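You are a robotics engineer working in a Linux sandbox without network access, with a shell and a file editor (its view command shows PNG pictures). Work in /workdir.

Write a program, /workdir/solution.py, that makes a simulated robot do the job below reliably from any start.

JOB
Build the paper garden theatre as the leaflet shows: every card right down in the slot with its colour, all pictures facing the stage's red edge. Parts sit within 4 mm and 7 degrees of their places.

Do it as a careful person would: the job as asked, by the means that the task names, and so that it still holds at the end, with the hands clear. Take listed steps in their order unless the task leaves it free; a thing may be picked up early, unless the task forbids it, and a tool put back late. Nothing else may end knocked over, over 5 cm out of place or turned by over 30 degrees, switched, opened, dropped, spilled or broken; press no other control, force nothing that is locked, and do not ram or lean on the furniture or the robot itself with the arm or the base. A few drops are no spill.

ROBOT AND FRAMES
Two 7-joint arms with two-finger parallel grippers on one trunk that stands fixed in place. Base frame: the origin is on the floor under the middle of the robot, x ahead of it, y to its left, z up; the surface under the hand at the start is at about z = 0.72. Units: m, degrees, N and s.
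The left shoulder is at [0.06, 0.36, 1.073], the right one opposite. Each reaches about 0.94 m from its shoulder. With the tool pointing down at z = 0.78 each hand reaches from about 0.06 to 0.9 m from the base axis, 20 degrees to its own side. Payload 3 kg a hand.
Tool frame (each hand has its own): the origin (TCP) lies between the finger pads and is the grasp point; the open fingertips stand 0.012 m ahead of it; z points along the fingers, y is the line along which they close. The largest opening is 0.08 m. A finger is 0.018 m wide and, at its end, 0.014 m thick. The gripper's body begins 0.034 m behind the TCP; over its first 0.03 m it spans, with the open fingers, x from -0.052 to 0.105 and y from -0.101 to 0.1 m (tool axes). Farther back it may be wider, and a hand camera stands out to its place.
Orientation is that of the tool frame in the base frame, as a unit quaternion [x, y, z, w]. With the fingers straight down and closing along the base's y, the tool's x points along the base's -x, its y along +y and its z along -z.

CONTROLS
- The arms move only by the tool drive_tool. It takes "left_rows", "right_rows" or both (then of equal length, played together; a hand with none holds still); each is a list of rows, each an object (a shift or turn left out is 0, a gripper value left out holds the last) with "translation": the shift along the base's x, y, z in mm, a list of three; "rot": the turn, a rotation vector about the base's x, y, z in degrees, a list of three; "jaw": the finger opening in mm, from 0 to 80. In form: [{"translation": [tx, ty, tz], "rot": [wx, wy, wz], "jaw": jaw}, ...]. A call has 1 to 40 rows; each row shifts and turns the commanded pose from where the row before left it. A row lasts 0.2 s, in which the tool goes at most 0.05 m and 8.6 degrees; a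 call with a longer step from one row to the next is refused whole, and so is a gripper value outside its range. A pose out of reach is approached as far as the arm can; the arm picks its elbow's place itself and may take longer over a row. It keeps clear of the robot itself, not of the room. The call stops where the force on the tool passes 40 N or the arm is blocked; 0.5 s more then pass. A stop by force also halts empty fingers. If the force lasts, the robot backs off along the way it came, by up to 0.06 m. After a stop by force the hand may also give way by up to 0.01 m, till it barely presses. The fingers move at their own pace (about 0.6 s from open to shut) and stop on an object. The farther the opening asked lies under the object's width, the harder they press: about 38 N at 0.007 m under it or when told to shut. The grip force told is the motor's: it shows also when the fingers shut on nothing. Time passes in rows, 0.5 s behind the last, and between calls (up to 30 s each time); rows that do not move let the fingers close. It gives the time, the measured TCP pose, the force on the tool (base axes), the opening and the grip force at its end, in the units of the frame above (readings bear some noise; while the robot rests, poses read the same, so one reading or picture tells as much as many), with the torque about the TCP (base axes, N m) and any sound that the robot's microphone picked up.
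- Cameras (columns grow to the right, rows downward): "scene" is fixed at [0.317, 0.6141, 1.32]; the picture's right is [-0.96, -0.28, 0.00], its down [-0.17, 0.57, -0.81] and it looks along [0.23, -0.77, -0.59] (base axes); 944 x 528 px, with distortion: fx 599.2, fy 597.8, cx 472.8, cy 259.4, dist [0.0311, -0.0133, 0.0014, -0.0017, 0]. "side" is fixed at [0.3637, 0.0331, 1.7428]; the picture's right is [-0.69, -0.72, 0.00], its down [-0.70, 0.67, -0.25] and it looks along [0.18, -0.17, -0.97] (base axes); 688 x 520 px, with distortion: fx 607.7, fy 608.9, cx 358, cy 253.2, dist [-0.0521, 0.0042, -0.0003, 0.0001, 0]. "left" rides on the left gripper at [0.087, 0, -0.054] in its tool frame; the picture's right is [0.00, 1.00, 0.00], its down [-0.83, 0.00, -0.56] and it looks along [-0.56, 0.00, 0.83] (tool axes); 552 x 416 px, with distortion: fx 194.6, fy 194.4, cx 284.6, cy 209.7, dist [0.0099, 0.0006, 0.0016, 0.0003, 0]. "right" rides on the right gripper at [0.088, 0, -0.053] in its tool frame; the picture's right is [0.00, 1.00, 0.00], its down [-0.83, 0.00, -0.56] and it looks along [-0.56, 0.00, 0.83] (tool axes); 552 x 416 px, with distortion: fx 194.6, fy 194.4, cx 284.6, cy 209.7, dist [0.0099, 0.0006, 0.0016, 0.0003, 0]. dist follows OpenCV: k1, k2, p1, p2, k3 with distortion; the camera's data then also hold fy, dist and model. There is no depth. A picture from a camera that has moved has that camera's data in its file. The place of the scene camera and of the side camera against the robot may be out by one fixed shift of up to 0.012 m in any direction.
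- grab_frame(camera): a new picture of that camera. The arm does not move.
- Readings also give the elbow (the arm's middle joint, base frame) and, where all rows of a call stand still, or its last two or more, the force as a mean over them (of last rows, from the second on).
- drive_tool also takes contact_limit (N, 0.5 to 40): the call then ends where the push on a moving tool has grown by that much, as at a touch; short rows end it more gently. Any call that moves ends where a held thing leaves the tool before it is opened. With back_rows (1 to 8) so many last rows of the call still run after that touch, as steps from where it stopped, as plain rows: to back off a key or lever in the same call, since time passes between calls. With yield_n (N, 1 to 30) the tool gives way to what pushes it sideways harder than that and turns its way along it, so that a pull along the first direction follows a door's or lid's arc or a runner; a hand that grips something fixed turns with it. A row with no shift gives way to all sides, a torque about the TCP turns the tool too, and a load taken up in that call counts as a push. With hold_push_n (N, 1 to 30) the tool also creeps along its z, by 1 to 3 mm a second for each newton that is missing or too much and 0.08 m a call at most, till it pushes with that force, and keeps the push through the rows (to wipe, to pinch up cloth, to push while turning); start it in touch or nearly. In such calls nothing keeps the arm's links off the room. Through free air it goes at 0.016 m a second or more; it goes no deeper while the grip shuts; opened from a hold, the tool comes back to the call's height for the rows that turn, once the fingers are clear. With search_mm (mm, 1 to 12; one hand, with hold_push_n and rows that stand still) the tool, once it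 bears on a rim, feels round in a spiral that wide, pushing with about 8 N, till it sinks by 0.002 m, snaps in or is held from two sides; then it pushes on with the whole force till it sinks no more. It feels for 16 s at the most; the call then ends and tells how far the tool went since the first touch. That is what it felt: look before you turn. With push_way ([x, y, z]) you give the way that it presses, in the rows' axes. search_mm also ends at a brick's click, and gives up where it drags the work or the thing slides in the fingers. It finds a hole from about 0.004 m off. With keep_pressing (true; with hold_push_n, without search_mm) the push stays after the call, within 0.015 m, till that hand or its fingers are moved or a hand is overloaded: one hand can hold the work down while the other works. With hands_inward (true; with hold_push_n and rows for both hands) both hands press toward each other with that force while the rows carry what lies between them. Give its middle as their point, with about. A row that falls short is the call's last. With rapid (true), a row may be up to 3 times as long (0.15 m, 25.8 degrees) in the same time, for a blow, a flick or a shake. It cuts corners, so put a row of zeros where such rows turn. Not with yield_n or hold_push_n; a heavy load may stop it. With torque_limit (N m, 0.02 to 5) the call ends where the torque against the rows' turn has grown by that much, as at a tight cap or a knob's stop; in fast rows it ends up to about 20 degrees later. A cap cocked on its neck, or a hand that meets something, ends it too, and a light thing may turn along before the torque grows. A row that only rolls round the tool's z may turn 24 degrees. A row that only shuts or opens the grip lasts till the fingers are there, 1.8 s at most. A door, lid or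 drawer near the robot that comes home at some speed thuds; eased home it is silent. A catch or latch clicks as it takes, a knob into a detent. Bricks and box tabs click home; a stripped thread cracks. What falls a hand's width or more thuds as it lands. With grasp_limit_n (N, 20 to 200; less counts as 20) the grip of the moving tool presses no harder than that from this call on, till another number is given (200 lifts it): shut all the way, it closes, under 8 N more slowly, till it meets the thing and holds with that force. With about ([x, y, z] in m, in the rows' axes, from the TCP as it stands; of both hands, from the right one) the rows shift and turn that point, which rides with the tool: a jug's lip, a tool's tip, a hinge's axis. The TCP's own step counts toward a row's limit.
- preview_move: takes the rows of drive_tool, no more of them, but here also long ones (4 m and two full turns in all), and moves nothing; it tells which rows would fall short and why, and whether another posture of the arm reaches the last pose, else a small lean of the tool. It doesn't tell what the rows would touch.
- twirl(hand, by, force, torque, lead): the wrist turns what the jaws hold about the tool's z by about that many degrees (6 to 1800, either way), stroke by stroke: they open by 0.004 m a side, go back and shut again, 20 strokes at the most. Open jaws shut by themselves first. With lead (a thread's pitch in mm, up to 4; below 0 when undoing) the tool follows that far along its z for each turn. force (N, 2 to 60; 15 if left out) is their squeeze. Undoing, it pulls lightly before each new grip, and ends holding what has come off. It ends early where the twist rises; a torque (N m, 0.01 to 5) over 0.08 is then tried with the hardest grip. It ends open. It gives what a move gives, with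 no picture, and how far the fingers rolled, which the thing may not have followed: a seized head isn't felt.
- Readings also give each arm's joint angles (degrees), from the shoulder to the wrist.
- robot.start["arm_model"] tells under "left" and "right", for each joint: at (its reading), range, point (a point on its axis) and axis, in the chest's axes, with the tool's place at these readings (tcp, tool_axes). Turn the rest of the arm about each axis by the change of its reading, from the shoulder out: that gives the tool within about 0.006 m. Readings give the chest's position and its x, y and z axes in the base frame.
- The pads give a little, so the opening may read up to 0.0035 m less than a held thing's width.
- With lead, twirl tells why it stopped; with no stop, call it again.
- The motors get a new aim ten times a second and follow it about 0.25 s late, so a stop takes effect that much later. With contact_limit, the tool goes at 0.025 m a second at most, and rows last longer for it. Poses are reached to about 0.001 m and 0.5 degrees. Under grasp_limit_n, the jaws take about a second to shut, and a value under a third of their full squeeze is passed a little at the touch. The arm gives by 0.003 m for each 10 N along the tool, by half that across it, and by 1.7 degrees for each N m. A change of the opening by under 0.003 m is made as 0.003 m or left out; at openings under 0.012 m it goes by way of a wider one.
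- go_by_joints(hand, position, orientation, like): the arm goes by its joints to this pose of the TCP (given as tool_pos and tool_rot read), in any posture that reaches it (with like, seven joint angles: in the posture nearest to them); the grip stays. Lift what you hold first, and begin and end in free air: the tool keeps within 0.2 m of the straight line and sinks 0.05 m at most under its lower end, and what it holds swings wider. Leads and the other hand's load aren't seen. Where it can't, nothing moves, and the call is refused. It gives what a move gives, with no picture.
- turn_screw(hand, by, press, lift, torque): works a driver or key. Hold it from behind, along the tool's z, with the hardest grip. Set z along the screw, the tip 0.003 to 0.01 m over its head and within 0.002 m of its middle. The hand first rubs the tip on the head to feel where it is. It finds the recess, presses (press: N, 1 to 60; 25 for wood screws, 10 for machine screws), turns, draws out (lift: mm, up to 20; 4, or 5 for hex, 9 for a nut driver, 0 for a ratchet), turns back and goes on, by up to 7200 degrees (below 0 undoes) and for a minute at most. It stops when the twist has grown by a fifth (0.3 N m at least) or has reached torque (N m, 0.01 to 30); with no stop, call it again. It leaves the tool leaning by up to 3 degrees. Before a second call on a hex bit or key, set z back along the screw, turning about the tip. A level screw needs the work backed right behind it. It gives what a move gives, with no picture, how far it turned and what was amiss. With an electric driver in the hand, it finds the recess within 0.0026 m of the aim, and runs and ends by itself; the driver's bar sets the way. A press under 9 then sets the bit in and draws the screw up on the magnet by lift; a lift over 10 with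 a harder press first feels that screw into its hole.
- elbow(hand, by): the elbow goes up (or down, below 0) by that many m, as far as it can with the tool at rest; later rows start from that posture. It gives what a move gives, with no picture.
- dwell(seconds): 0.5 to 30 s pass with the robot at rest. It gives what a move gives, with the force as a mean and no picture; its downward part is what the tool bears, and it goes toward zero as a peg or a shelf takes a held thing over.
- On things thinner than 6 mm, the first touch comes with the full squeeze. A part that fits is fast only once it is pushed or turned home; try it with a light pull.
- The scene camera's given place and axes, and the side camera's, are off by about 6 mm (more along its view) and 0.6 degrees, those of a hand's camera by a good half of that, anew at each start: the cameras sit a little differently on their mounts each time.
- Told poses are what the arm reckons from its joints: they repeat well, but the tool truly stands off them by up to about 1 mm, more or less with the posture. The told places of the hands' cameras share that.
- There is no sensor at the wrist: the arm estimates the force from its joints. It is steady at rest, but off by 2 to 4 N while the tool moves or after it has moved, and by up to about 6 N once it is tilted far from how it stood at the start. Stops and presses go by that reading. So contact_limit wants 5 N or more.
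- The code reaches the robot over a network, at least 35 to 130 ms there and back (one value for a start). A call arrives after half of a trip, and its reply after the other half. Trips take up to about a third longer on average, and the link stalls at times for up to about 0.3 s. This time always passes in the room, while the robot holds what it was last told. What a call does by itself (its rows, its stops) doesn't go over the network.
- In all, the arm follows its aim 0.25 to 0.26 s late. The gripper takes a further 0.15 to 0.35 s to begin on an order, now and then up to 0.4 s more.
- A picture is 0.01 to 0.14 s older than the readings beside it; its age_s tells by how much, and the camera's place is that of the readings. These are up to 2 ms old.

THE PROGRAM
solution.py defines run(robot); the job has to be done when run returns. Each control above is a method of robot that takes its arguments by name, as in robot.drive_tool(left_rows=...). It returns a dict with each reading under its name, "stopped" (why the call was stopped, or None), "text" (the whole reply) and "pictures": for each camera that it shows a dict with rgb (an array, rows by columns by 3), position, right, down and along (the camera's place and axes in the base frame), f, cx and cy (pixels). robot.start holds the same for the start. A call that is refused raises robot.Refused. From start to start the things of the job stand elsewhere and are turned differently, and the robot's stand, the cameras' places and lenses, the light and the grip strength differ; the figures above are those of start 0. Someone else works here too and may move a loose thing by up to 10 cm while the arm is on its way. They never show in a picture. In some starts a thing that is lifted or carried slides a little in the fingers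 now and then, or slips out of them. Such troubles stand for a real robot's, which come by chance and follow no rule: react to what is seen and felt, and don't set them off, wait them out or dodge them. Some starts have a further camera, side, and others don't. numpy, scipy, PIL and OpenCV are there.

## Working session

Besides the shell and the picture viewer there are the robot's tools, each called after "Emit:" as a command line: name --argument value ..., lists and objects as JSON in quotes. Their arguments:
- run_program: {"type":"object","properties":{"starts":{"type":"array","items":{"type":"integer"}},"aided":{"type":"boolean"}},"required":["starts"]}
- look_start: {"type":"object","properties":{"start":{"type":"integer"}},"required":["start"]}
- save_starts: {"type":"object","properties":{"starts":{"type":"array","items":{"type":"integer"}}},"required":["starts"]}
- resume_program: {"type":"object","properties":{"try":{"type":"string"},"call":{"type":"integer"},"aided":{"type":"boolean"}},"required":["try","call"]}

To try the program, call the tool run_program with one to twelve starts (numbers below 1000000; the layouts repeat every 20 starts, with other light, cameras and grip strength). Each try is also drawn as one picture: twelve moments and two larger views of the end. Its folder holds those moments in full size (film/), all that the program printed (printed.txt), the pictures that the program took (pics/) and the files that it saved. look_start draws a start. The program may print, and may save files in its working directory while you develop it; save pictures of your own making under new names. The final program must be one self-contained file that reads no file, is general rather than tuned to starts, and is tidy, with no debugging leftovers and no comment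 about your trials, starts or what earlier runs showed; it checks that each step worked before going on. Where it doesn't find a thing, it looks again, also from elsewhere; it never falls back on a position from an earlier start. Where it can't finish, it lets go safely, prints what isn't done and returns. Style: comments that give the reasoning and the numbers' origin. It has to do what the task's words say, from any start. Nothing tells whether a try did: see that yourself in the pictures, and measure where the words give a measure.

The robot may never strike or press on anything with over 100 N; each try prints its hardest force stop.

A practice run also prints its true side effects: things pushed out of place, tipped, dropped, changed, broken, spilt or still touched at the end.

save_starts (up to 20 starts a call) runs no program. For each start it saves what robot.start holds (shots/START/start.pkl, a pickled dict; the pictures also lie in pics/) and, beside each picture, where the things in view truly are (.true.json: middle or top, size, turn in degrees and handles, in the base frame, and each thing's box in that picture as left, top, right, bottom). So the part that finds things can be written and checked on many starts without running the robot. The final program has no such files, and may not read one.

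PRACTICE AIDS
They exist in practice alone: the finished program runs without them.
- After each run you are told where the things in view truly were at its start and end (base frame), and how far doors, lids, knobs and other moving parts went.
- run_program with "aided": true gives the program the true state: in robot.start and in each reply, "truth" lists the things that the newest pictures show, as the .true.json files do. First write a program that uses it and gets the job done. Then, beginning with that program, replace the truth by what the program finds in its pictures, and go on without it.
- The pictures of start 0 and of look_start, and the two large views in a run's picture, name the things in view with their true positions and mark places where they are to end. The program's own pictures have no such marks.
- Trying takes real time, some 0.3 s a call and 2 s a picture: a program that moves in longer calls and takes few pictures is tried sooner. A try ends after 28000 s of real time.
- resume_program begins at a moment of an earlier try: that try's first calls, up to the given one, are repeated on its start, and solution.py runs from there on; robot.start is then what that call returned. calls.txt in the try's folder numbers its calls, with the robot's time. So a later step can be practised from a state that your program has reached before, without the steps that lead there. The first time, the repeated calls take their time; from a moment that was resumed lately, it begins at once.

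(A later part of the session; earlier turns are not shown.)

```bash
cd /workdir; cp -r src /tmp/src_ctx8; sed -n 158,178p runs/026_start164/log.txt | cut -c1-240; echo; sed -n 119,128p runs/026_start169/log.txt | cut -c1-240; echo; sed -n 120,163p runs/026_start167/log.txt | cut -c1-200 | grep -v elbow
```

```text
[632 1161s 1589r] PRINT the backdrop slipped out of the left hand; looking again
[640 1171s 1603r]   register 87 True [657.93, -71.39, 743.18, -0.03, 0.06, 0.05] [-1.7, -1.1, -0.5, -0.0, -0.0, 0.2] e0.75
[659 1203s 1644r]   spot 88 backdrop [0.37, 0.36, 0.51, 0.36, 0.35] err [-0.3 -1.9 -3.1] true yaw -90.0 tilt 0 z [0.726, 0.839]
[665 1233s 1658r]   measure 89 backdrop NONE e0.25 c0.33 v0.74 [0.58, 0.14, 0.15, 0.29, 0.49, 0.12, 0.22, 0.18] err [ 0.2 -1.2  1.2] true yaw -90.0 tilt 0 z [0.726, 0.839]
[671 1242s 1665r]   measure 90 backdrop NONE e0.26 c0.15 v0.74 [0.57, 0.17, 0.09, 0.33, 0.24, 0.09, 0.17, 0.12] err [-0.6 -1.1  1.6] true yaw -90.0 tilt 0 z [0.726, 0.839]
[681 1258s 1674r]   measure 91 backdrop NONE e0.23 c0.09 v0.97 [0.49, 0.03, 0.06, 0.24, 0.4, -0.01, 0.12, 0.07] err [18.8 -2.1 -3.3] true yaw -90.0 tilt 0 z [0.726, 0.839]
[686 1265s 1679r]   measure 92 backdrop NONE e0.08 c0.48 v0.95 [0.24, 0.25, 0.23, 0.19, 0.38, 0.14, 0.24, 0.1] err [ 55.7 -95.5  47.8] true yaw -90.0 tilt 0 z [0.726, 0.839]
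[701 1289s 1717r]   spot 93 backdrop [0.43, 0.42, 0.4, 0.4, 0.4] err [  10.5 -146.6   73.9] true yaw -90.0 tilt 0 z [0.726, 0.839]
[709 1317s 1732r]   measure 94 backdrop NONE e0.11 c0.43 v0.91 [0.28, 0.14, 0.16, 0.14, 0.54, 0.27, 0.22, 0.19] err [  10.5 -146.6   73.9] true yaw -90.0 tilt 0 z [0.726, 0.839]
[713 1322s 1736r]   measure 95 backdrop NONE e0.13 c0.42 v0.88 [0.27, 0.17, 0.17, 0.14, 0.54, 0.27, 0.22, 0.19] err [  10.9 -145.    75.4] true yaw -90.0 tilt 0 z [0.726, 0.839]
[718 1329s 1742r]   measure 96 backdrop NONE e0.10 c0.40 v0.93 [0.13, 0.24, 0.12, 0.18, 0.45, 0.26, 0.19, 0.19] err [   7.7 -160.1   37.6] true yaw -90.0 tilt 0 z [0.726, 0.839]
[726 1338s 1749r]   measure 97 backdrop NONE e0.10 c0.41 v0.96 [0.19, 0.32, 0.15, 0.15, 0.43, 0.26, 0.26, 0.11] err [  22.1 -140.5   41.8] true yaw -90.0 tilt 0 z [0.726, 0.839]
[741 1360s 1786r]   spot 98 backdrop [0.43, 0.42, 0.57, 0.42, 0.56] err [-1.   0.4 -2.8] true yaw -90.0 tilt 0 z [0.726, 0.839]
[745 1382s 1796r]   measure 99 backdrop [ 3.7  3.1  7.3 -4.7  0.5  1.6] e0.41 c0.47 v0.78 [0.19, 0.37, 0.11, 0.26, 0.23, 0.59, 0.34, 0.69] err [-0.9 -1.3  0.3] true yaw -90.0 tilt 0 z [0.726, 0.839]
[749 1388s 1802r]   measure 100 backdrop [ -4.2 114.2   9.8   2.1  -7.9 176.6] e0.34 c0.44 v0.78 [0.19, 0.35, 0.11, 0.27, 0.23, 0.59, 0.49, 0.27] err [-1.1 -1.1 -0.3] true yaw -90.0 tilt 0 z [0.726, 0.839]
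[753 1394s 1808r]   measure 101 backdrop NONE e0.14 c0.09 v0.96 [0.21, 0.18, 0.15, 0.01, 0.0, 0.41, -0.06, -0.14] err [35.8 12.8 46. ] true yaw -90.0 tilt 0 z [0.726, 0.839]
[759 1404s 1815r]   measure 102 backdrop NONE e0.12 c0.32 v0.95 [0.19, 0.13, 0.12, 0.01, 0.0, 0.49, 0.09, 0.22] err [23.  16.1 44.8] true yaw -90.0 tilt 0 z [0.726, 0.839]
[759 1404s 1815r] route backdrop left(-23,88) z[ 0. -1.  0.] w3 k0 T0 103 blockers [] 0cpu
[763 1410s 1820r]   measure 104 backdrop [ 0.3 -2.   0.5 -0.   1.1  0. ] e0.63 c0.41 v0.79 [0.63, 0.82] err [-1.4 -1.7 -1.6] true yaw -90.0 tilt 0 z [0.726, 0.839]
[763 1410s 1820r] route backdrop left(-23,88) z[ 0. -1.  0.] w3 k0 T0 105 blockers [] 0cpu
[765 1414s 1822r]   measure 106 backdrop [-0.1  1.4 -1.1  0.  -1.1  0. ] e0.66 c0.35 v0.80 [0.62, 0.83, 0.25] err [-0.3 -1.5 -0.3] true yaw -90.0 tilt 0 z [0.726, 0.839]

[472 762s 1156r] PRINT the backdrop slipped out of the right hand; looking again
[479 770s 1164r]   register 68 True [657.25, -218.85, 743.78, 0.08, 0.31, -0.16] [-1.2, 0.4, -0.4, 0.0, -0.0, 0.0] e0.79
[495 797s 1197r]   spot 69 backdrop [0.36, 0.36, 0.49, 0.3, 0.27] err [-1.5  2.3 -2.2] true yaw -90.0 tilt 0 z [0.726, 0.839]
[501 824s 1211r]   measure 70 backdrop NONE e0.19 c0.44 v0.73 [0.45, 0.21, 0.12, 0.14, 0.5, 0.3, 0.22, 0.16] err [-1.3 -0.4  1.8] true yaw -90.0 tilt 0 z [0.726, 0.839]
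[521 858s 1253r]   spot 71 backdrop [0.41, 0.56, 0.55, 0.39, 0.52] err [-2.1  1.2 -1.2] true yaw -90.0 tilt 0 z [0.726, 0.839]
[526 884s 1266r]   measure 72 backdrop [ 0.   0.6  2.4 -1.4  0.4  0.1] e0.35 c0.50 v0.77 [0.2, 0.43, 0.21, 0.13, 0.6, 0.32, 0.21, 0.76] err [-2.5  0.6  1.4] true yaw -90.0 tilt 0 z [0.726, 0.839]
[530 889s 1271r]   measure 73 backdrop NONE e0.14 c0.32 v0.98 [0.32, 0.27, 0.31, 0.18, 0.57, 0.14, 0.13, 0.04] err [ -0.6 -13.8 100.1] true yaw -90.0 tilt 0 z [0.726, 0.839]
[534 894s 1275r]   measure 74 backdrop NONE e0.15 c0.22 v0.98 [0.28, 0.23, 0.32, 0.15, 0.44, -0.0, -0.01, -0.14] err [33.9 10.6 21.6] true yaw -90.0 tilt 0 z [0.726, 0.839]
[539 901s 1280r]   measure 75 backdrop NONE e0.12 c0.32 v0.98 [0.29, 0.2, 0.32, 0.17, 0.57, 0.08, 0.09, 0.01] err [-0.3 -8.6 96.1] true yaw -90.0 tilt 0 z [0.726, 0.839]
[539 901s 1281r] route backdrop right(0,88) z[ 0. -1.  0.] w3 k0 T0 76 blockers [] 0cpu

[486 872s 1115r] PRINT the gate slipped out of the right hand; looking again
[492 879s 1122r]   register 72 True [559.07, -120.96, 743.97, -0.03, 0.09, -0.06] [-0.2, 0.1, -0.2, 0.0, -0.0, -0.0] e0.78
[509 909s 1161r]   spot 73 gate [0.52, 0.52, 0.52, 0.52, 0.52] err [-22.  192.7 -16.4] true yaw -90.0 tilt 12 z [0.743, 0.789]
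[515 939s 1177r]   measure 74 gate NONE e0.30 c-0.05 v0.87 [0.01, 0.07, 0.19, 0.6, 0.0, -0.02, 0.01, -0.01] err [-22.  192.7 -16.4] true yaw -90.0 tilt 12 z [0.743, 0.789]
[521 947s 1185r]   measure 75 gate NONE e0.32 c-0.04 v0.78 [0.0, 0.02, 0.23, 0.57, 0.0, -0.0, 0.01, -0.01] err [-11.5 189.8 -30.5] true yaw -90.0 tilt 12 z [0.743, 0.789]
[527 955s 1192r]   measure 76 gate NONE e0.23 c-0.05 v0.87 [0.03, 0.07, 0.16, 0.57, 0.0, -0.02, 0.01, -0.01] err [-18.4 182.2 -20.5] true yaw -90.0 tilt 12 z [0.743, 0.789]
[533 963s 1199r]   measure 77 gate NONE e0.20 c-0.06 v0.88 [0.01, 0.06, 0.25, 0.58, 0.0, -0.01, -0.06, 0.01] err [-20.3 187.1 -18.5] true yaw -90.0 tilt 12 z [0.743, 0.789]
[549 987s 1236r]   spot 78 gate [0.46, 0.46, 0.46, 0.46, 0.46] err [ 89.3 163.7 -35.1] true yaw -90.0 tilt 12 z [0.743, 0.789]
[557 1018s 1252r]   measure 79 gate NONE e0.46 c-0.03 v0.95 [0.26, 0.25, 0.25, 0.53, 0.6, 0.22, -0.05, 0.2] err [ 90.1 162.8 -34.5] true yaw -90.0 tilt 12 z [0.743, 0.789]
[565 1030s 1261r]   measure 80 gate NONE e0.43 c-0.04 v0.93 [0.25, 0.22, 0.25, 0.48, 0.58, 0.2, -0.04, 0.15] err [ 97.7 164.9 -35.1] true yaw -90.0 tilt 12 z [0.743, 0.789]
[573 1040s 1269r]   measure 81 gate [-1.1 -0.8  1.5 -3.2 -7.2  1.1] e0.43 c0.10 v0.99 [0.52, 0.48, 0.1, 0.22, 0.3, 0.42, 0.21, 0.53] err [ 88.9 170.5 -45.9] true yaw -90.0 tilt 12 z [0.743, 0.789]
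[590 1065s 1305r]   spot 82 gate [0.62, 0.61, 0.61, 0.61, 0.61] err [-175.6    3.4   -9.2] true yaw -90.0 tilt 12 z [0.743, 0.789]
[594 1090s 1317r]   measure 83 gate NONE e0.34 c0.14 v1.00 [0.13, 0.16, 0.76, 0.3, 0.35, 0.22, 0.04, -0.01] err [-175.6    3.4   -9.2] true yaw -90.0 tilt 12 z [0.743, 0.789]
[598 1096s 1322r]   measure 84 gate NONE e0.33 c0.12 v1.00 [0.13, 0.21, 0.72, 0.31, 0.33, 0.19, -0.02, -0.05] err [-176.1   -0.8   -8. ] true yaw -90.0 tilt 12 z [0.743, 0.789]
[602 1101s 1327r]   measure 85 gate NONE e0.33 c0.14 v1.00 [0.14, 0.17, 0.74, 0.3, 0.32, 0.21, 0.07, -0.05] err [-175.8   19.1   -7.5] true yaw -90.0 tilt 12 z [0.743, 0.789]
[606 1106s 1332r]   measure 86 gate NONE e0.32 c0.11 v1.00 [0.15, 0.16, 0.73, 0.28, 0.3, 0.14, 0.0, -0.05] err [-175.2   21.5   -9.3] true yaw -90.0 tilt 12 z [0.743, 0.789]
[628 1145s 1371r]   spot 87 gate [0.42, 0.41, 0.55, 0.4, 0.39] err [ 33.2 -26.6 -27.3] true yaw -90.0 tilt 12 z [0.743, 0.789]
[634 1173s 1387r]   measure 88 gate NONE e0.25 c0.17 v0.97 [0.01, 0.17, 0.67, 0.24, 0.21, 0.2, 0.3, 0.0] err [ 29.2 -49.6  -8.8] true yaw -90.0 tilt 12 z [0.743, 0.789]
[639 1180s 1393r]   measure 89 gate NONE e0.16 c0.11 v1.00 [0.04, 0.06, 0.64, 0.26, 0.22, 0.22, -0.03, 0.13] err [ 22.6 -51.8  -2.1] true yaw -90.0 tilt 12 z [0.743, 0.789]
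[643 1186s 1399r]   measure 90 gate NONE e0.18 c0.15 v0.95 [0.03, 0.03, 0.57, 0.26, 0.22, 0.21, 0.04, -0.04] err [ 15.9 -49.8  -9. ] true yaw -90.0 tilt 12 z [0.743, 0.789]
[649 1197s 1407r]   measure 91 gate NONE e0.27 c0.17 v0.76 [0.46, 0.11, 0.07, -0.02, 0.62, 0.19, 0.09, 0.17] err [ 122.9 -202.5  -18.9] true yaw -90.0 tilt 12 z [0.743, 0.789]
[674 1242s 1448r]   spot 92 gate [0.43, 0.43, 0.43, 0.42, 0.42] err [ -7.5 262.7 -21.8] true yaw -90.0 tilt 12 z [0.743, 0.789]
[680 1267s 1460r]   measure 93 gate NONE e0.31 c0.10 v0.88 [0.16, 0.18, 0.49, 0.0, 0.11, -0.03, 0.34, 0.08] err [ -7.5 262.7 -21.8] true yaw -90.0 tilt 12 z [0.743, 0.789]
[688 1279s 1469r]   measure 94 gate NONE e0.21 c0.16 v0.82 [0.2, 0.19, 0.45, 0.0, 0.13, -0.02, 0.18, 0.08] err [ -7.6 263.5 -19.3] true yaw -90.0 tilt 12 z [0.743, 0.789]
[696 1290s 1478r]   measure 95 gate NONE e0.21 c0.15 v0.80 [0.15, 0.22, 0.45, 0.0, 0.06, -0.01, 0.23, 0.05] err [ -7.7 266.7 -21.9] true yaw -90.0 tilt 12 z [0.743, 0.789]
[711 1318s 1492r] UNWIND right True [ 17.8 -27.9 -26.2 144.8 -14.5  56.3  11.4]
[725 1342s 1542r]   spot 96 gate [0.45, 0.3, 0.42, 0.42, 0.42] err [-159.6    1.2  -13.8] true yaw -90.0 tilt 12 z [0.743, 0.789]
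[734 1377s 1560r]   measure 97 gate [ -1.4  18.8  12.6  15.5 -18.8   6.5] e0.32 c0.51 v0.74 [-0.09, -0.0, 0.0, 0.0, 0.0, 0.21, 0.74, 0.4] err [-177.5   14.2   -0.2] true yaw -90.0 tilt 12 z [0.743, 0.
[734 1377s 1564r] route gate right(0,37) z[ 0. -1.  0.] w3 k0 T0 98 blockers [] 3cpu
[738 1387s 1571r]   measure 99 gate NONE e0.01 c0.13 v1.00 [0.04, 0.1] err [-177.5   14.2   -0.2] true yaw -90.0 tilt 12 z [0.743, 0.789]
[738 1387s 1571r] PRINT the gate is not where it was; looking again
[743 1394s 1577r]   register 100 True [558.9, -120.9, 743.99, -0.02, 0.09, -0.09] [-0.2, 0.1, 0.0, 0.0, 0.0, -0.0] e0.78
[762 1425s 1626r]   spot 101 gate [0.46, 0.46, 0.45, 0.45, 0.45] err [-163.8 -110.3  -40.8] true yaw -90.0 tilt 12 z [0.743, 0.789]
[766 1453s 1640r]   measure 102 gate NONE e0.33 c0.23 v1.00 [0.61, 0.37, 0.23, 0.43, 0.4, 0.08, 0.34, 0.3] err [-200.9  -11.6  -53.1] true yaw -90.0 tilt 12 z [0.743, 0.789]
[770 1459s 1645r]   measure 103 gate NONE e0.30 c0.27 v1.00 [0.61, 0.36, 0.16, 0.43, 0.43, 0.06, 0.33, 0.38] err [-193.8   34.3  -36.7] true yaw -90.0 tilt 12 z [0.743, 0.789]
[774 1465s 1651r]   measure 104 gate [-17.6   3.4  -8.7   9.    2.   -8.6] e0.46 c0.19 v0.86 [0.0, 0.75, 0.0, 0.37, 0.1, 0.0, 0.15, 0.59] err [-158.  -110.5  -54.9] true yaw -90.0 tilt 12 z [0.743, 0.
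[778 1472s 1656r]   measure 105 gate NONE e0.40 c-0.05 v0.86 [0.0, 0.1, 0.0, 0.72, 0.07, 0.0, -0.03, 0.07] err [-158.7 -110.4  -45.4] true yaw -90.0 tilt 12 z [0.743, 0.789]
[778 1472s 1670r] noroute 106 gate
[778 1472s 1670r] PRINT there is no way to get the gate from where it is into its slot; looking again
```

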